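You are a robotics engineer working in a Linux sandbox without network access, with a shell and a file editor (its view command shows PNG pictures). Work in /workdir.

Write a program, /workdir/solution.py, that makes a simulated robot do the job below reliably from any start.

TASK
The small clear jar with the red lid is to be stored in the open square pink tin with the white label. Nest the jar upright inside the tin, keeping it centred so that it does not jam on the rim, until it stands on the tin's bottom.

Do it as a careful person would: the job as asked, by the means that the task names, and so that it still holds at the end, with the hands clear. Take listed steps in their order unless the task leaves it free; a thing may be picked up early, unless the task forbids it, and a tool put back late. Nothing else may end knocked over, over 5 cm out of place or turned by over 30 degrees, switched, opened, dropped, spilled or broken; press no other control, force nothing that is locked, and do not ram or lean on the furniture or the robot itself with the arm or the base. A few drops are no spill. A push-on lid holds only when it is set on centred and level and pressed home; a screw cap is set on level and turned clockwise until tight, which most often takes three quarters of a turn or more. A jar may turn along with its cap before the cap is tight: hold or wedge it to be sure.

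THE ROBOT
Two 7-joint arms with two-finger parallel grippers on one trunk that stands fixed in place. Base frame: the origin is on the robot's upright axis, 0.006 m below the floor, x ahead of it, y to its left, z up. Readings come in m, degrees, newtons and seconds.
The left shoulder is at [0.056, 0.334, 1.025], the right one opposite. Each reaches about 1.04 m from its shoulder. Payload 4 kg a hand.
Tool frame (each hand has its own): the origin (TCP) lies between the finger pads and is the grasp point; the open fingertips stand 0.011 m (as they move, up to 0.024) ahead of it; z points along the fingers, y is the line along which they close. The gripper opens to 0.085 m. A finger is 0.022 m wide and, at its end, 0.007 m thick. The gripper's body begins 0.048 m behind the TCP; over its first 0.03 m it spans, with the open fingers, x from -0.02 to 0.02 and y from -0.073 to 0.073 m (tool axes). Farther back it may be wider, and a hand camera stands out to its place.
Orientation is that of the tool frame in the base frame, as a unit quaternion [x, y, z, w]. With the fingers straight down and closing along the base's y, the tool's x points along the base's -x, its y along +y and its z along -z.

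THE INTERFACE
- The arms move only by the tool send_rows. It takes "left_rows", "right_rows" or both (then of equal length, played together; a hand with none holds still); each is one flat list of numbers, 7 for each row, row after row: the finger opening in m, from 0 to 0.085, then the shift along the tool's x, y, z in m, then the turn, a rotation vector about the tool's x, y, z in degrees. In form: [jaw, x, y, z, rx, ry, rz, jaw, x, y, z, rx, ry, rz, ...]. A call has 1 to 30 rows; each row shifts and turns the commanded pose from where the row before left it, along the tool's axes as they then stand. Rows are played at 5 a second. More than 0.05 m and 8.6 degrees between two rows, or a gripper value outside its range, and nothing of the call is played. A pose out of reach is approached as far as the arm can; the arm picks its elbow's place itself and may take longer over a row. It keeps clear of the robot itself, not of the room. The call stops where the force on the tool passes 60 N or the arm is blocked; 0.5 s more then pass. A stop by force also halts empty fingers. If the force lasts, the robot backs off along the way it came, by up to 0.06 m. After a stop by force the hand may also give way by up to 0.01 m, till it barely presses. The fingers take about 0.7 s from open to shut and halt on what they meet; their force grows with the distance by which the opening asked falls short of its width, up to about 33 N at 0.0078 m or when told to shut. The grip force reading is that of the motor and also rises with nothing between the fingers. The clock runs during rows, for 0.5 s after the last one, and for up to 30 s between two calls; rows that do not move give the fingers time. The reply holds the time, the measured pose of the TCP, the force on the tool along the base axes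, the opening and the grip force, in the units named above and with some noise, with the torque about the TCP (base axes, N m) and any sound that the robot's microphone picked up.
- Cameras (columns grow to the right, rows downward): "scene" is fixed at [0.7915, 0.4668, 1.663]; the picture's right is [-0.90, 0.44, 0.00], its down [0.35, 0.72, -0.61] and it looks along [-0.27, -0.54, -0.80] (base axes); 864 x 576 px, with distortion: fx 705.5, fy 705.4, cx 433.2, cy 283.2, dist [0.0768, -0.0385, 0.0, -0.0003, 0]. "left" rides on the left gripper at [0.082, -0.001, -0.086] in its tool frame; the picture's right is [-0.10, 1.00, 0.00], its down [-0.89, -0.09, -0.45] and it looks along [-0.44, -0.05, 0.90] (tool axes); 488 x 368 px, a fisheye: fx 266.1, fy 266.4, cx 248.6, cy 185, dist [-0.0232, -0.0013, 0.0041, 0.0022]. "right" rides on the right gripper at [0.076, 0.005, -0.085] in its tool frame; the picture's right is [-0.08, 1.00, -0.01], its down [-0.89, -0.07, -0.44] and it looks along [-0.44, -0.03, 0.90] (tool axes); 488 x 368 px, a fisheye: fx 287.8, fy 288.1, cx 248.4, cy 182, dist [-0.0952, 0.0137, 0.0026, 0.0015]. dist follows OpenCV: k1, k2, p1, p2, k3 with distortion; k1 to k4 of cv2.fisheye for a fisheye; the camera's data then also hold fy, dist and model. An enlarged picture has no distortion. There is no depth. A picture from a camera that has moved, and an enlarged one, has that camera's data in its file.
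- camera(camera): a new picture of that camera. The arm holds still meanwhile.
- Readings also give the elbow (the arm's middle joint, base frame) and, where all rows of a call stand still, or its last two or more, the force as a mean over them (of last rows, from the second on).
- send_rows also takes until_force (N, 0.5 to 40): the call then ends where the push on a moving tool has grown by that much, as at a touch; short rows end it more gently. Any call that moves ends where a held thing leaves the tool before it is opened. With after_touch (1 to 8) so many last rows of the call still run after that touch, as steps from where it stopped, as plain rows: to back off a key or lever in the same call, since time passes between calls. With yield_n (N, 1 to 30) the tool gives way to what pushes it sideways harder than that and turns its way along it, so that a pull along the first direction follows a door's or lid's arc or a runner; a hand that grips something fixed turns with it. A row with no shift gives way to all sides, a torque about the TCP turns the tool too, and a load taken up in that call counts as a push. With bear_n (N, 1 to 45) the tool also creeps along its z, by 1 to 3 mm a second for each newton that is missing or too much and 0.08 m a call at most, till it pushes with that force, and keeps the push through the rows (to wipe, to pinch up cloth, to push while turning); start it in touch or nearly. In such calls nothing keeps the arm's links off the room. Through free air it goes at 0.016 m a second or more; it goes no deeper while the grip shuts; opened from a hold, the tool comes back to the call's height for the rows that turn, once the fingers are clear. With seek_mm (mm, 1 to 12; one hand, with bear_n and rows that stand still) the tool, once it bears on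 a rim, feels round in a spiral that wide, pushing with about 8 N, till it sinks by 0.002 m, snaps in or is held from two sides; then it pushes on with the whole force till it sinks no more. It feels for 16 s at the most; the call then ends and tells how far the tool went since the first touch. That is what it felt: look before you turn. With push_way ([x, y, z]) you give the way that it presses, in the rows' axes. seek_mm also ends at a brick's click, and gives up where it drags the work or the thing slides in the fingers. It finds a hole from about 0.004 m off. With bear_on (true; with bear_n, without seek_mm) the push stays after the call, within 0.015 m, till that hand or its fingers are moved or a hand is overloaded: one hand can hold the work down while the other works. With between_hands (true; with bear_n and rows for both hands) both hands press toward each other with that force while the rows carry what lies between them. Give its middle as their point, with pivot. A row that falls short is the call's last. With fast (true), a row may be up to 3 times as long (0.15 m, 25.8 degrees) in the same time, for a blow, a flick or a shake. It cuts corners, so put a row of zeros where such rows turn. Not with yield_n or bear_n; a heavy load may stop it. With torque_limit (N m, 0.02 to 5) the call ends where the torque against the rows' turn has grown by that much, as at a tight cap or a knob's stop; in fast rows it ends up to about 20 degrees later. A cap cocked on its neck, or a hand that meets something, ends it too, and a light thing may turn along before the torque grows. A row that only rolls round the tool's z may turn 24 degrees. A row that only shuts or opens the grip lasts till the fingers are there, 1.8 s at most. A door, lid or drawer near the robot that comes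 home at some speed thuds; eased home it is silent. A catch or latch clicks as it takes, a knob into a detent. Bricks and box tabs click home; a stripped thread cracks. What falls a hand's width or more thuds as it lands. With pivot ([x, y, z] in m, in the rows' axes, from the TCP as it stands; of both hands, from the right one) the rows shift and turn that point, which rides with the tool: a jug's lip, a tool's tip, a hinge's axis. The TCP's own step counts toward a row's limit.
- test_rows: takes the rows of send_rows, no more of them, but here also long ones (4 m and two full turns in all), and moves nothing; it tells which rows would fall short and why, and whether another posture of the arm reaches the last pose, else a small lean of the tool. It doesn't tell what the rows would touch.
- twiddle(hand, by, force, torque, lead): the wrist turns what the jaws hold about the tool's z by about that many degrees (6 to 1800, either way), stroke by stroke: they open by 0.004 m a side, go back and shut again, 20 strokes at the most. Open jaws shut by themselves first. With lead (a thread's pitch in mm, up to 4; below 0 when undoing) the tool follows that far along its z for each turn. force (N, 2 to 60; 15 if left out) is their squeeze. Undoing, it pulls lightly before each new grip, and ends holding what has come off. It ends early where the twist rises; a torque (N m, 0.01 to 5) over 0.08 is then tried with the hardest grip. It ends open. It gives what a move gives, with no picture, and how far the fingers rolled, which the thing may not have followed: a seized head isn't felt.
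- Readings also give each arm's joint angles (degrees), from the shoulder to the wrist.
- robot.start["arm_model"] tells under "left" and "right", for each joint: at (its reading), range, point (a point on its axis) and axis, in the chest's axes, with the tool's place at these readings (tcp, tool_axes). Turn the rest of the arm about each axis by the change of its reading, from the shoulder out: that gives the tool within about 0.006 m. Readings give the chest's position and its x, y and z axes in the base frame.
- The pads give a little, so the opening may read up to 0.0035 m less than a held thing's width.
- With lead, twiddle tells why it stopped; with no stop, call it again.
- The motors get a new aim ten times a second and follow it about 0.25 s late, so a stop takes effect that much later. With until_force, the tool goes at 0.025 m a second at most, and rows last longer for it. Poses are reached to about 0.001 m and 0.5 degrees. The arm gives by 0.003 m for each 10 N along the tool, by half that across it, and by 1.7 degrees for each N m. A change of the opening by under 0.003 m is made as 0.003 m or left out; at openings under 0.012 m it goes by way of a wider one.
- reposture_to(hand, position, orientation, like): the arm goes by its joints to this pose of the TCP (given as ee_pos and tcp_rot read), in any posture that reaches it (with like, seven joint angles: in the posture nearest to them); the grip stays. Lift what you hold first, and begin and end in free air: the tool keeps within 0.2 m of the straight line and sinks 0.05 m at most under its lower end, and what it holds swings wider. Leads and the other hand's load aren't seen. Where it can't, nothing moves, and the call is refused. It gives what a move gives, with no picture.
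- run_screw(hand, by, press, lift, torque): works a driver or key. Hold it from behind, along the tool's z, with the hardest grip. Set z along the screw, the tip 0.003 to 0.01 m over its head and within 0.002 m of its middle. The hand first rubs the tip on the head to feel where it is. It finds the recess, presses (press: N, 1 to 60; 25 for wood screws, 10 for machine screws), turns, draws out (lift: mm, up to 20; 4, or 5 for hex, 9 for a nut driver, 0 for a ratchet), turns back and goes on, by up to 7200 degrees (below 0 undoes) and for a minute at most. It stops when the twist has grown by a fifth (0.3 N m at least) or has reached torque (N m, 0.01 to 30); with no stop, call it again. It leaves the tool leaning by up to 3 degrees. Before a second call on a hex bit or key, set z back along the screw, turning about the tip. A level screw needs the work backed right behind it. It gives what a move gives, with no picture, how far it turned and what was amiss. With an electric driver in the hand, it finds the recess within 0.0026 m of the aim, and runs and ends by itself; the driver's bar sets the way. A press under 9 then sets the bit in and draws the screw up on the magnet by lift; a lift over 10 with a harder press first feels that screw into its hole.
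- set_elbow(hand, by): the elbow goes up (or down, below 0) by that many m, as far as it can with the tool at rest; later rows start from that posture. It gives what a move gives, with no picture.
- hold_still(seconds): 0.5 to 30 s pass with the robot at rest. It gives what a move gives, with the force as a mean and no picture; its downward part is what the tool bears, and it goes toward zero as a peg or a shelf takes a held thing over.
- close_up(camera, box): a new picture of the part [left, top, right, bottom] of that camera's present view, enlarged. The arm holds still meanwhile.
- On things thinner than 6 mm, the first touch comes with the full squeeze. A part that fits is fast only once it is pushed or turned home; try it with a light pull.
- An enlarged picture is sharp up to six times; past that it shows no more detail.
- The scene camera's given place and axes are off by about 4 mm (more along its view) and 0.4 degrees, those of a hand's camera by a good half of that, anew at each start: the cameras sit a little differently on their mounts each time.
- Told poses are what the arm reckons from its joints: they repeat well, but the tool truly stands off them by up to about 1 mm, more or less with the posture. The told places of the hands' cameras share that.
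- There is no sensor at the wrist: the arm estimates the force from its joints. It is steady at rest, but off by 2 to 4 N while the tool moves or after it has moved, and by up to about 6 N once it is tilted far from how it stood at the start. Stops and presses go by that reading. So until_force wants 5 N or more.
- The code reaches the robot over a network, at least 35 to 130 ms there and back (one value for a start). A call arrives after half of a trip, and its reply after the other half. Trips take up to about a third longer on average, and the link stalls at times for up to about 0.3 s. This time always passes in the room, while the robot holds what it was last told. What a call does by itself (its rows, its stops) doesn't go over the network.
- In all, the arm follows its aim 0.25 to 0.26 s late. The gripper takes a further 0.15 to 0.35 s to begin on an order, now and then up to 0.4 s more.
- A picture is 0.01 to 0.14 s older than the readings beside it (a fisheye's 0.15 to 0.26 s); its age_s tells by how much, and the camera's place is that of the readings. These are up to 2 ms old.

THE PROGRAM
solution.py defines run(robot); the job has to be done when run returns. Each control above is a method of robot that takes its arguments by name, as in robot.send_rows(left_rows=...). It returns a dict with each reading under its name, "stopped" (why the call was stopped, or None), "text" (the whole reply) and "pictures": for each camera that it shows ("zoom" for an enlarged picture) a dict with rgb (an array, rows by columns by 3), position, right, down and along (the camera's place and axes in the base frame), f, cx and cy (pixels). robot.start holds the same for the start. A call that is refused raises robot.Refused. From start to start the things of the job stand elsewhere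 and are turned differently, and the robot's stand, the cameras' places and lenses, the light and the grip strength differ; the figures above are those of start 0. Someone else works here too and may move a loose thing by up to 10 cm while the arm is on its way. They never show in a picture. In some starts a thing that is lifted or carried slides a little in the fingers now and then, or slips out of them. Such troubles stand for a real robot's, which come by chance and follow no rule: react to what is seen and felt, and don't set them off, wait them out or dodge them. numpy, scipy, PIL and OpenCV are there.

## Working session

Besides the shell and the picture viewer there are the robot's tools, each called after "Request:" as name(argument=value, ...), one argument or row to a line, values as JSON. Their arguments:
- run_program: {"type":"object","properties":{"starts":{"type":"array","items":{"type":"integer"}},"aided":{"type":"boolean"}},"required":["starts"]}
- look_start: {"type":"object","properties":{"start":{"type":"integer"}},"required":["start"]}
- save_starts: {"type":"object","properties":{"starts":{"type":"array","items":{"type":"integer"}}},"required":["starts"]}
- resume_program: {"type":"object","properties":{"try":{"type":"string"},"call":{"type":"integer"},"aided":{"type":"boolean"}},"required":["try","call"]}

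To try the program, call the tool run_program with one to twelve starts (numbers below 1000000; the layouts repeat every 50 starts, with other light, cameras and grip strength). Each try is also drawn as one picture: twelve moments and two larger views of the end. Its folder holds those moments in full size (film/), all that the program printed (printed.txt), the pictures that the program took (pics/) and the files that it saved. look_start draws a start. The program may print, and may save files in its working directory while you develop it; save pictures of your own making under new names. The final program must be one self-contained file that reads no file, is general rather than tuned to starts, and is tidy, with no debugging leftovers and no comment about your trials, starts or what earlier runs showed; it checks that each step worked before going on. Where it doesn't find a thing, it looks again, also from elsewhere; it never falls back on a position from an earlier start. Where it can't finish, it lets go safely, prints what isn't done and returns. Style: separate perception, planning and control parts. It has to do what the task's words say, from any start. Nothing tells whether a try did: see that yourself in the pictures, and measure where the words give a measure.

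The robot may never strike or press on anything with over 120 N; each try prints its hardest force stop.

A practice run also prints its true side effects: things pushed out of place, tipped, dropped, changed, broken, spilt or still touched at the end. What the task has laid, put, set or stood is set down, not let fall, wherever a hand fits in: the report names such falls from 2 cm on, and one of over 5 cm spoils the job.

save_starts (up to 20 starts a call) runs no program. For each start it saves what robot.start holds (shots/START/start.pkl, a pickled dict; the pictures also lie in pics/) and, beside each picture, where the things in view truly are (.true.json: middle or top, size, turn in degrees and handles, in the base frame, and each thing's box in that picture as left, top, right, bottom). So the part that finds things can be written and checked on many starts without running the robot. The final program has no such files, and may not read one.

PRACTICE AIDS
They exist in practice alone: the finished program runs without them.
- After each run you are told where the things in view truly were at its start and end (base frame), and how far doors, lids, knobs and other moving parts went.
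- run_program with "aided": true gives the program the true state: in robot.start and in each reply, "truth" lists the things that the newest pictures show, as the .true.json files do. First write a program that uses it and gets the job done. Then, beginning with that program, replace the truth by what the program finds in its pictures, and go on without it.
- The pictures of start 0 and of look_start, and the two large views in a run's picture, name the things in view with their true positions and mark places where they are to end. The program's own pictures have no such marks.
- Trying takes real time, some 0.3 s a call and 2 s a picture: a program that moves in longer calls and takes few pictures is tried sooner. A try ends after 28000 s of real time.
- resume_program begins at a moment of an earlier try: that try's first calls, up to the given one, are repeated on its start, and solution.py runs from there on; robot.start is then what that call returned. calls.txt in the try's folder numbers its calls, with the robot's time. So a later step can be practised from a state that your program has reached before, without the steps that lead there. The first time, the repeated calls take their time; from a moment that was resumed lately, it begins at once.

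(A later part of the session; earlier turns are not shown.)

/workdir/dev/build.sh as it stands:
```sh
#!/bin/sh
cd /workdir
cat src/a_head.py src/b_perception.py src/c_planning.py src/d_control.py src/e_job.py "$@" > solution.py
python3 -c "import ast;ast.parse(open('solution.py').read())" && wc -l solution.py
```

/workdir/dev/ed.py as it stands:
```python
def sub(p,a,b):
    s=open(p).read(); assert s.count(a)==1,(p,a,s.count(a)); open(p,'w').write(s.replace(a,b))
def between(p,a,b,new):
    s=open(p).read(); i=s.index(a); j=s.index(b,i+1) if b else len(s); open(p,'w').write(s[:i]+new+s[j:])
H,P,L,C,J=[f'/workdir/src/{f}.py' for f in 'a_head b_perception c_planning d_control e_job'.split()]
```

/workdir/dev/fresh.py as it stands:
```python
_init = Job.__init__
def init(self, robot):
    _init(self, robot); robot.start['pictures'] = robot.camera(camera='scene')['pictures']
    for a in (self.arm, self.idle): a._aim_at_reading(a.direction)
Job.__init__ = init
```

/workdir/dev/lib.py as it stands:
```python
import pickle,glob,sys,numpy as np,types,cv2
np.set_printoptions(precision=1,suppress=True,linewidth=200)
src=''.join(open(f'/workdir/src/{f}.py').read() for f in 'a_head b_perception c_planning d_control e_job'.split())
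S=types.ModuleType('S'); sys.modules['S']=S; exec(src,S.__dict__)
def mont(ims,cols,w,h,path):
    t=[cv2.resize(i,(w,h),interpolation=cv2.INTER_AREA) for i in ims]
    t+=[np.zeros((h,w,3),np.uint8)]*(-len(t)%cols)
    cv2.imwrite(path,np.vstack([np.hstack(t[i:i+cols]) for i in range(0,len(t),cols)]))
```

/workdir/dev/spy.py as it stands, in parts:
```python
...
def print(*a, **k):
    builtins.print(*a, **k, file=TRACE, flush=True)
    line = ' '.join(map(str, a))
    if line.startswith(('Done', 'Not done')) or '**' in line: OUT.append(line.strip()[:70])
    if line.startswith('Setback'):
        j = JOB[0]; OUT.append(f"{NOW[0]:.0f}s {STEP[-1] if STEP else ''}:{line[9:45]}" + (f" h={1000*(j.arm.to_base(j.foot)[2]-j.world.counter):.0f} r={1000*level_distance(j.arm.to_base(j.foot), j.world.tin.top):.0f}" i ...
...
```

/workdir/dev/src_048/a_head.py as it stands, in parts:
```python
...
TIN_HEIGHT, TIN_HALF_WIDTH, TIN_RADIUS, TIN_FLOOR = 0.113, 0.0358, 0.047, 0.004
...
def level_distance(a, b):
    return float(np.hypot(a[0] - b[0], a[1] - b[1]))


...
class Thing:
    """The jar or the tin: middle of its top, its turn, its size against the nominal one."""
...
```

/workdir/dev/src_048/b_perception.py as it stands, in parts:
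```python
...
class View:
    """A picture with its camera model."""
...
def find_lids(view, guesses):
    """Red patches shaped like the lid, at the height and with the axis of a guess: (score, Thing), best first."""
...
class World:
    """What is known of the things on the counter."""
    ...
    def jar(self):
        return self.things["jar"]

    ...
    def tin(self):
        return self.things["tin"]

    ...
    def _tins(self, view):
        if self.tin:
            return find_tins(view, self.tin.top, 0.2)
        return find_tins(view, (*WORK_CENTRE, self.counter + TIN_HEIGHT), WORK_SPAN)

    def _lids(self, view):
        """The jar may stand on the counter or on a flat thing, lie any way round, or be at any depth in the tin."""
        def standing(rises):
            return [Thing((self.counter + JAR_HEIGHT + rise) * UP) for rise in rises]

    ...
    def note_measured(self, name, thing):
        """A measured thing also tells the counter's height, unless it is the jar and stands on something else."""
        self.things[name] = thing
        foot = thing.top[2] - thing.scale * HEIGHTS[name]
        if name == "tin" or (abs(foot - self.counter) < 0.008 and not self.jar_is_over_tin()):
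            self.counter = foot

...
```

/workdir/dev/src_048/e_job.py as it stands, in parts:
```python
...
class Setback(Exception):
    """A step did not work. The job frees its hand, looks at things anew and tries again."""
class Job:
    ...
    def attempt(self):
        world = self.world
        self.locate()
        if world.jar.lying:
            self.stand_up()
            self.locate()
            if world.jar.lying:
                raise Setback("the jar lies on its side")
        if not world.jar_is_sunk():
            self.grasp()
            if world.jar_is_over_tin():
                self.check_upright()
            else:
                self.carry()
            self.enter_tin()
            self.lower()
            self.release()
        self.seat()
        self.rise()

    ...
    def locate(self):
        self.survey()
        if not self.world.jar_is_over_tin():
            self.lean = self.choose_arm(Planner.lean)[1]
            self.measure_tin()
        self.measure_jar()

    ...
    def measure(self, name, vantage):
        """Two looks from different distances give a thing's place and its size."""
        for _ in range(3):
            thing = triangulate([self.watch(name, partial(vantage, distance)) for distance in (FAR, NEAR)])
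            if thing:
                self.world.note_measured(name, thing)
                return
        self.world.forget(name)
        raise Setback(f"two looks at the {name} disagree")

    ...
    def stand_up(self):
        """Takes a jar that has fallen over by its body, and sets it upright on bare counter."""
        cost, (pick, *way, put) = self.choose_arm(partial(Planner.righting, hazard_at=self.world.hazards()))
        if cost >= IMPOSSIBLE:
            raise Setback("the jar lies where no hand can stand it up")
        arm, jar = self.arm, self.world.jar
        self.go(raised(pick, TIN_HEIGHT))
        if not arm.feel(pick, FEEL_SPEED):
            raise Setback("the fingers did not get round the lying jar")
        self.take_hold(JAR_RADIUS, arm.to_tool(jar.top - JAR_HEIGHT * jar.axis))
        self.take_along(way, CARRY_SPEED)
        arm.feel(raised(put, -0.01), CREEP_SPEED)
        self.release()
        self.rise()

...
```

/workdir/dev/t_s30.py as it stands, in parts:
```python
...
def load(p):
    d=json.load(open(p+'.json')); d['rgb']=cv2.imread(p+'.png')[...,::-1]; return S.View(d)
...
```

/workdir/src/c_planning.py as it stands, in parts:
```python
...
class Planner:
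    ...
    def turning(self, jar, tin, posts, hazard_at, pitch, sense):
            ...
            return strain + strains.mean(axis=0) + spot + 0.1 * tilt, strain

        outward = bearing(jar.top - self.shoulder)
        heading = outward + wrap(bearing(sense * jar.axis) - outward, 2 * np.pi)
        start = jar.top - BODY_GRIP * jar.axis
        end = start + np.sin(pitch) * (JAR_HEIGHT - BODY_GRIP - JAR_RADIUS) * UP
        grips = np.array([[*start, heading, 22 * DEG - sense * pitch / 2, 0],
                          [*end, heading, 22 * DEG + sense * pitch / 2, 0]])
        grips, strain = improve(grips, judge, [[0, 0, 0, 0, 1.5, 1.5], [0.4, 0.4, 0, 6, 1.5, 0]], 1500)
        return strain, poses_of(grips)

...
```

```bash
cd /workdir && cat $(ls -d runs/*_start389 | tail -1)/trace.txt | grep -v "fit " | cut -c1-220
```

```text
      re-aim, tracking error [0. 0. 0.] q=[ 54.5  44.3  46.3  78.  -20.9  23.9 -14.6]
      re-aim, tracking error [0. 0. 0.] q=[-26.3  -2.8  27.3  81.5   1.3 100.9  -1.1]
t=97.3 survey jar err [ 48.9  -7.4 -51. ] s=1.0000 tilt 90 tin err [ 2.5 -2.5 -6. ] s=1.0000 yaw -2.0 flask [92.2  8. ] [0.919, 0.08, 1.038]
t=99.9 choose_arm left cost 103.4 park -55
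t=106.2 measure tin err [ 0.3 -1.3  0.2] s=1.0117 yaw -0.4 cam 0.88 [-1.1 -1.1 -2.4]
t=113.1 measure jar err [ 46.4  -7.4 -46. ] s=0.9996 tilt 90 cam 0.88 [-1.1 -1.1 -2.4]
t=113.1 locate lying=True yaw 348 centre err [-0.1  2.5 -1. ] q=[  4.9  43.6 -15.8  80.9 -26.3   8.1  43. ]
      re-aim, tracking error [0.  0.2 0. ] q=[ -1.9  -2.3  -0.7  81.5  -0.1 100.8   1.2]
t=127.5 draw_in right [ -1.9  -2.3  -0.7  81.5  -0.1 100.8   1.2] 0
t=127.5 choose_arm right cost 50.4 park 55
t=141.0 take_hold o=0.0676 pose [-12.   53.4   2.3] q=[ 45.4  68.1  16.6  51.7  47.4  35.5 -90.4]
   t=150.4 F=[1.6, -1.0, 1.9] o=0.0676 stopped in row 25 (right hand): force
   t=152.0 F=[2.1, -1.4, 2.5] o=0.0676 stopped in row 5 (right hand): force
      felt at depth 80.8 true 127 off [-158.2   36. ] jar-hand [51.2 -1.2] tin-est [-0.9  1.1] tilt 90 0 relyaw 13 tinyaw 14.0 head -28.4 lean 53.4
      before release tilt 90 z 34 pose [-28.4  53.4  -0.1] q=[ 53.8  71.4  18.8  44.2  40.6  59.3 -97.5]
t=158.2 release 
t=160.6 stand_up tilt 90
t=163.4 survey jar err [ 47.6 -20.3 -47.1] s=0.9996 tilt 90 tin err [ 4.3 -0.3  0.2] s=1.0117 yaw -2.0 flask [91.4  8. ] [0.919, 0.08, 1.038]
      re-aim, tracking error [-0.5  0.2  0. ] q=[  5.   -3.2   5.7  82.3   0.4 100.6   0.8]
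t=176.7 draw_in left [  5.   -3.2   5.7  82.3   0.4 100.6   0.8] -0
t=176.7 choose_arm left cost 1.2 park -55
t=184.9 measure tin err [ 0.1 -1.2  0.6] s=1.0106 yaw -0.5 cam 0.88 [-1.1 -1.1 -2.4]
t=191.7 measure jar err [ 42.7 -20.8 -46.1] s=0.9978 tilt 90 cam 0.88 [-1.1 -1.1 -2.4]
t=191.7 locate lying=True yaw 336 centre err [-0.7 -1.5 -0.1] q=[ -1.4  37.6 -25.7  96.5   5.   -0.4  14.7]
Setback: the jar lies on its side.
t=197.0 survey jar err [ 47.1 -21.  -46.6] s=0.9978 tilt 90 tin err [ 4.1 -0.2  0.6] s=1.0106 yaw -2.0 flask [92.2  8. ] [0.919, 0.08, 1.038]
t=199.7 choose_arm left cost 1.1 park -55
t=205.3 measure tin err [ 0.  -1.2  0.4] s=1.0100 yaw -0.5 cam 0.88 [-1.1 -1.1 -2.4]
t=212.0 measure jar err [ 43.  -20.9 -46.6] s=0.9977 tilt 90 cam 0.88 [-1.1 -1.1 -2.4]
t=212.0 locate lying=True yaw 332 centre err [ 1.   1.4 -0.6] q=[ -1.4  37.6 -25.7  96.4   5.   -0.1  14.4]
      re-aim, tracking error [0.3 0.  0.1] q=[  0.4  -2.3   1.5  81.4   0.1 100.8   1.2]
t=224.2 draw_in right [  0.4  -2.3   1.5  81.4   0.1 100.8   1.2] 0
t=224.2 choose_arm right cost 2.3 park 55
t=236.8 take_hold o=0.0676 pose [-28.    6.6  20.8] q=[ 26.3  62.1   0.   44.   -8.2  53.4 -52. ]
   t=239.2 F=[2.2, -3.6, 1.2] o=0.0152 stopped in row 9 (right hand): the held thing left the tool
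Setback: the jar is not in the fingers.
      before release tilt 90 z 34 pose [-21.8  25.3  15.4] q=[ 38.4  55.5  12.2  51.3   3.6  47.2 -61. ]
t=245.8 release 
t=250.9 survey jar err [ 44.7 -25.2 -47.7] s=0.9977 tilt 90 tin err [ 4.  -0.2  0.4] s=1.0100 yaw -2.0 flask [90.6  7.2] [0.919, 0.08, 1.038]
      re-aim, tracking error [-0.2 -0.5  0.7] q=[  7.5  -3.    8.3  82.    0.2 101.    0.7]
t=260.9 draw_in left [  7.5  -3.    8.3  82.    0.2 101.    0.7] 0
t=260.9 choose_arm left cost 1.7 park -55
t=269.1 measure tin err [ 0.2 -1.3  0.3] s=1.0120 yaw -0.4 cam 0.88 [-1.1 -1.1 -2.4]
t=276.5 measure jar err [ 41.4 -24.4 -48.1] s=0.9976 tilt 90 cam 0.88 [-1.1 -1.1 -2.4]
t=276.5 locate lying=True yaw 332 centre err [-0.6 -2.1 -1.1] q=[-13.8  45.1 -32.   84.5   0.1   7.9  29.1]
t=281.9 choose_arm left cost 50.0 park -55
   t=289.8 F=[-2.2, 1.1, 0.6] o=0.0848 stopped in row 29 (left hand): force
t=292.4 take_hold o=0.068 pose [-28.   52.5  -5.9] q=[-15.1  61.5 -36.7  82.2   2.3  -3.1  31.7]
   t=302.0 F=[0.5, 0.0, 3.2] o=0.068 stopped in row 23 (left hand): force
   t=303.6 F=[1.5, 0.2, 1.8] o=0.068 stopped in row 5 (left hand): force
      felt at depth 80.7 true 127 off [ 65.1 198.8] jar-hand [50.8  1.2] tin-est [0.9 1. ] tilt 90 0 relyaw 1 tinyaw 14.0 head 52.8 lean 52.8
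      before release tilt 90 z 34 pose [52.8 52.8  0. ] q=[ 59.4  88.4  91.5  49.7 -41.   69.9 -70.8]
t=309.8 release 
t=312.1 stand_up tilt 90
t=314.7 survey jar err [ 35.   37.3 -47.1] s=0.9976 tilt 90 tin err [ 4.2 -0.3  0.3] s=1.0120 yaw -2.0 flask [92.2  8. ] [0.919, 0.08, 1.038]
      re-aim, tracking error [ 0.5 -0.1 -0.3] q=[  0.2  -2.9   1.4  82.1   0.  100.6   1.2]
t=326.0 draw_in left [  0.2  -2.9   1.4  82.1   0.  100.6   1.2] -0
t=326.0 choose_arm left cost 1.1 park -55
t=334.3 measure tin err [ 0.4 -1.3  0. ] s=1.0124 yaw -0.5 cam 0.88 [-1.1 -1.1 -2.4]
t=341.4 measure jar err [ 31.6  37.4 -47.9] s=0.9995 tilt 90 cam 0.88 [-1.1 -1.1 -2.4]
t=341.4 locate lying=True yaw 52 centre err [ 2.3  0.  -1.9] q=[-24.2  36.9 -39.1 104.5   5.7  -1.7  23.8]
Setback: the jar lies on its side.
t=346.6 survey jar err [ 35.   37.4 -47.4] s=0.9995 tilt 90 tin err [ 4.4 -0.3  0. ] s=1.0124 yaw -2.0 flask [93.   7.2] [0.919, 0.08, 1.038]
t=348.3 choose_arm left cost 1.1 park -55
t=354.7 measure tin err [ 0.1 -1.3  0.2] s=1.0110 yaw -0.5 cam 0.88 [-1.1 -1.1 -2.4]
t=361.9 measure jar err [ 31.8  37.6 -47.1] s=0.9999 tilt 90 cam 0.88 [-1.1 -1.1 -2.4]
t=361.9 locate lying=True yaw 52 centre err [ 2.6  0.2 -1.1] q=[-24.4  37.1 -39.5 104.3   6.7  -1.3  23. ]
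t=366.3 choose_arm left cost 0.6 park -55
t=378.1 take_hold o=0.0672 pose [ 52.   -8.5 -15.6] q=[ 12.8  59.6   8.6  48.3 -24.4  65.  -51.1]
   t=383.6 F=[0.1, 2.2, 1.7] o=0.0656 stopped in row 4 (left hand): force
   t=385.1 F=[-0.6, 0.8, 2.1] o=0.0656 stopped in row 5 (left hand): force
      felt at depth 75.5 true 113 off [ 10.5 201.5] jar-hand [-27.1   0.3] tin-est [0.8 1. ] tilt 0 0 relyaw 13 tinyaw 14.0 head 45.0 lean 69.9
      before release tilt 0 z 48 pose [45.  69.9  0.3] q=[  62.2   76.1   57.2   61.4   19.5   51.7 -100.1]
t=391.7 release 
t=393.3 stand_up tilt 0
t=395.8 survey jar err [ 5.3  0.9 -1. ] s=0.9999 tilt 0 tin err [ 4.1 -0.3  0.2] s=1.0110 yaw -2.0 flask [96.2  8. ] [0.919, 0.08, 1.038]
t=397.4 choose_arm left cost 0.9 park -55
t=405.8 measure tin err [ 0.2 -1.2  0.3] s=1.0108 yaw -0.5 cam 0.88 [-1.1 -1.1 -2.4]
t=414.9 measure jar err [-0.9  0.   2.5] s=0.9933 tilt 0 cam 0.88 [-1.1 -1.1 -2.4]
t=414.9 locate lying=False yaw 0 centre err [-0.9  0.   2. ] q=[ 17.4  33.8  -2.   96.9  22.3   1.6 -21.7]
t=425.6 take_hold o=0.0568 pose [-19.4  48.    0. ] q=[ 21.4  39.5   4.2 100.4  20.4  -8.2 -21.5]
t=425.6 grasp 
   t=430.0 F=[-0.9, -0.1, 0.5] o=0.0464 stopped in row 4 (left hand): the held thing left the tool
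Setback: the jar is not in the fingers.
      before release tilt 0 z 48 pose [-19.4  47.9  -0.2] q=[ 18.1  34.9  -0.9  98.1  21.8  -0.9 -21.1]
t=437.9 release 
t=442.3 survey jar err [6.5 1.9 3.1] s=0.9933 tilt 0 tin err [ 4.2 -0.2  0.3] s=1.0108 yaw -2.0 flask [91.4  8. ] [0.919, 0.08, 1.038]
t=443.9 choose_arm left cost 1.2 park -55
t=449.7 measure tin err [-0.1 -0.9  1.1] s=1.0067 yaw -0.5 cam 0.88 [-1.1 -1.1 -2.4]
t=457.4 measure jar err [-0.8  0.   2. ] s=0.9949 tilt 0 cam 0.88 [-1.1 -1.1 -2.4]
t=457.4 locate lying=False yaw 0 centre err [-0.8  0.   1.5] q=[ 16.5  34.3  -2.5  96.   18.3   1.7 -17.1]
t=467.4 take_hold o=0.0568 pose [-19.  48.   0.] q=[ 20.3  39.9   3.1  99.4  16.5  -7.8 -17.2]
t=467.4 grasp 
t=476.2 find_foot off [-0.3 -0.   4.6] lean 48 o=0.0568 g=31.0 q=[22.8, 46.7, -1.1, 74.0, 15.6, 11.3, -16.7]
t=480.5 carry 
t=481.8 find_foot off [-0.3 -0.   4.4] lean 48 o=0.0568 g=31.4 q=[18.2, 55.3, -17.0, 40.3, 12.1, 37.5, 2.6]
   t=487.4 F=[-2.3, 1.0, 1.3] o=0.0568 stopped in row 12 (left hand): force
      felt at depth 4.0 true 6 off [0. 0.] jar-hand [1.4 0.8] tin-est [0.5 1.3] tilt 1 0 relyaw 1 tinyaw 13.0 head -30.8 lean 48.1
t=488.6 find_foot off [-0.2 -0.   4.8] lean 48 o=0.0568 g=31.2 q=[17.8, 55.8, -16.8, 43.6, 12.0, 33.9, 2.4]
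   t=494.0 F=[-1.8, 1.5, 1.3] o=0.0568 stopped in row 8 (left hand): force
      felt at depth 4.8 true 6 off [-0.9 -0.5] jar-hand [0.4 0.3] tin-est [1.  0.4] tilt 1 1 relyaw 5 tinyaw 13.0 head -26.8 lean 48.2
t=495.2 find_foot off [-0.1  0.1  4.6] lean 48 o=0.0568 g=31.3 q=[21.1, 55.0, -11.6, 44.5, 13.2, 33.1, -4.5]
   t=499.1 F=[-1.4, 1.9, 2.0] o=0.0568 stopped in row 6 (left hand): force
      felt at depth 4.4 true 6 off [-0.8 -0.6] jar-hand [0.7 0.3] tin-est [1.  0.5] tilt 1 0 relyaw 15 tinyaw 13.0 head -34.4 lean 47.8
t=500.3 find_foot off [-0.4 -0.2  4.8] lean 48 o=0.0568 g=31.3 q=[15.8, 56.9, -20.6, 41.7, 10.8, 35.9, 8.7]
t=506.4 enter_tin depth 28.0 offdiag -8
   t=512.4 F=[-1.0, 1.4, 0.8] o=0.0568 stopped in row 12 (left hand): force
      felt at depth 85.1 true 86 off [0. 0.] jar-hand [0.8 1.1] tin-est [ 0.1 -0. ] tilt 0 0 relyaw 9 tinyaw 15.0 head -37.9 lean 48.1
t=512.4 lower depth 85.1 FALL 23
      before release tilt 0 z 75 pose [-37.9  48.1  -0.5] q=[ 12.6  61.6 -24.1  48.1   9.8  26.5  15.3]
t=520.7 release 
t=523.7 seat over nested -0.2
Done: the jar stands upright on the tin's bottom.
```

```bash
cd /workdir/dev && python - <<'E'
from ed import *
sub(J,'''        if world.jar.lying:
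            self.stand_up()
            self.locate()
            if world.jar.lying:
                raise Setback("the jar lies on its side")
''','''        for _ in range(3):
            if world.jar.lying:
                self.stand_up()
                self.locate()
        if world.jar.lying:
            raise Setback("the jar lies on its side")
''')
sub(J,'''"""Takes a jar that has fallen over by its body, and sets it upright on bare counter."""''','''"""Takes a jar that has fallen over by its body, and sets it on bare counter: upright, or at least handier."""''')
sub(L,"[0.4, 0.4, 0, 6, 1.5, 0]","[0.7, 0.7, 0, 6, 1.5, 0]")
E
time python t_right2.py "range(150)" | grep -v True
```

```text
13 False [88.2 -0.7] yaw -5 l 50.1 lean 44>53 hz 0.0 | [84.6  0.7] yaw -64 l 50.1 lean 46>48 hz 0.0 | [85.   1.2] yaw -59 l 50.0 lean 53>53 hz 0.1
61 False [66.  -6.6] yaw -113 r 154.0 lean 24>19 hz 0.0
100 False [87.7  2.8] yaw 47 l 154.1 lean 24>35 hz 0.0
107 False [92.7  7.5] yaw -16 l 154.9 lean 42>47 hz 0.1
117 False [85.4  5.8] yaw 29 l 152.6 lean 18>21 hz 0.0
118 False [78.6 -1.5] yaw -169 r 152.4 lean 41>42 hz 1.0
133 False [ 75.6 -34.3] yaw -145 r 153.1 lean 29>29 hz 0.1
141 False [ 77.  -22.3] yaw -106 r 152.1 lean 39>29 hz 0.1
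126 direct 97 in all 118
real	4m0.059s
user	6m52.392s
sys	0m58.513s
```

```bash
cd /workdir/dev && python - <<'E'
from lib import *
L=pickle.load(open('/workdir/runs/048_start369/log.pkl','rb'))
for n,k,r,st,K in L:
    if n=='camera' and 77<st['t']<90:
        v=S.View(r['pictures'][k['camera']]); w=S.World(); T=K['tea tin']; w.note_measured('tin',S.Thing(np.array([*T['centre'][:2],T['foot_top_z'][1]])))
        print(st['t'],k,[(round(s,2),100*(l.top-w.tin.top),l.lying) for s,l in w._lids(v)])
        print('   ',[(round(h,2),[(round(s,2),round(100*S.level_distance(l.top,w.tin.top),1)) for s,l in S.find_lids(v,[S.Thing((w.counter+.095+h)*S.UP)]) if S.level_distance(l.top,w.tin.top)<.15]) for h in np.arange(0,.113,.022).tolist()])
E
```

```text
78.2 {'camera': 'scene'} [(np.float64(0.75), array([ 1.6,  4.3, -1.8]), False)]
    [(0.0, [(np.float64(0.75), 4.6)]), (0.02, [(np.float64(0.74), 3.9)]), (0.04, [(np.float64(0.73), 3.2)]), (0.07, [(np.float64(0.71), 2.5)]), (0.09, [(np.float64(0.69), 2.0)]), (0.11, [(np.float64(0.66), 1.8)])]
79.4 {'camera': 'right'} [(np.float64(0.73), array([26.1, -5.4, -1.8]), False), (np.float64(0.94), array([1.4, 0.2, 9.2]), False)]
    [(0.0, []), (0.02, []), (0.04, [(np.float64(0.55), 0.9)]), (0.07, [(np.float64(0.67), 1.1)]), (0.09, [(np.float64(0.82), 1.3)]), (0.11, [(np.float64(0.94), 1.5)])]
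80.6 {'camera': 'left'} []
    [(0.0, []), (0.02, []), (0.04, []), (0.07, []), (0.09, []), (0.11, [])]
85.3 {'camera': 'right'} [(np.float64(0.76), array([25.6, -5.9, -1.8]), False), (np.float64(0.6), array([3.9, 0.4, 1.2]), False), (np.float64(0.98), array([1.3, 0.1, 8.2]), False)]
    [(0.0, []), (0.02, [(np.float64(0.57), 4.2)]), (0.04, [(np.float64(0.65), 3.4)]), (0.07, [(np.float64(0.76), 2.6)]), (0.09, [(np.float64(0.9), 1.8)]), (0.11, [(np.float64(0.92), 1.0)])]
89.4 {'camera': 'right'} [(np.float64(0.96), array([1.2, 0.1, 8.2]), False)]
    [(0.0, []), (0.02, []), (0.04, []), (0.07, [(np.float64(0.59), 2.9)]), (0.09, [(np.float64(0.8), 1.8)]), (0.11, [(np.float64(0.85), 0.8)])]
```

```bash
cd /workdir/dev && python - <<'E'
from ed import *
sub(P,'''        if self.tin:
            found += [(score, lid) for score, lid in find_lids(view, standing(np.arange(0, TIN_HEIGHT, 0.01)))
''','''        if self.tin:
            found = [(score, lid) for score, lid in found if lid.lying or level_distance(lid.top, self.tin.top) > 0.055]
            found += [(score, lid) for score, lid in find_lids(view, standing(np.arange(0, TIN_HEIGHT, 0.01)))
''')
E
cd ..; sh dev/build.sh dev/spy.py dev/fresh.py; grep " 7[6-8]\.[0-9] s" runs/048_start369/calls.txt; awk 'length>120{print FILENAME": "FNR}' src/*.py
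```

```text
1472 solution.py
66 77.1 s send_rows
67 78.2 s send_rows
68 78.3 s camera
```

```bash
cd /workdir && ls && wc -l src/*.py solution.py && cat dev/build.sh
```

```text
dev
pics
runs
shots
solution.py
src
start0
   112 src/a_head.py
   476 src/b_perception.py
   241 src/c_planning.py
   120 src/d_control.py
   417 src/e_job.py
  1472 solution.py
  2838 total
#!/bin/sh
cd /workdir
cat src/a_head.py src/b_perception.py src/c_planning.py src/d_control.py src/e_job.py "$@" > solution.py
python3 -c "import ast;ast.parse(open('solution.py').read())" && wc -l solution.py
```

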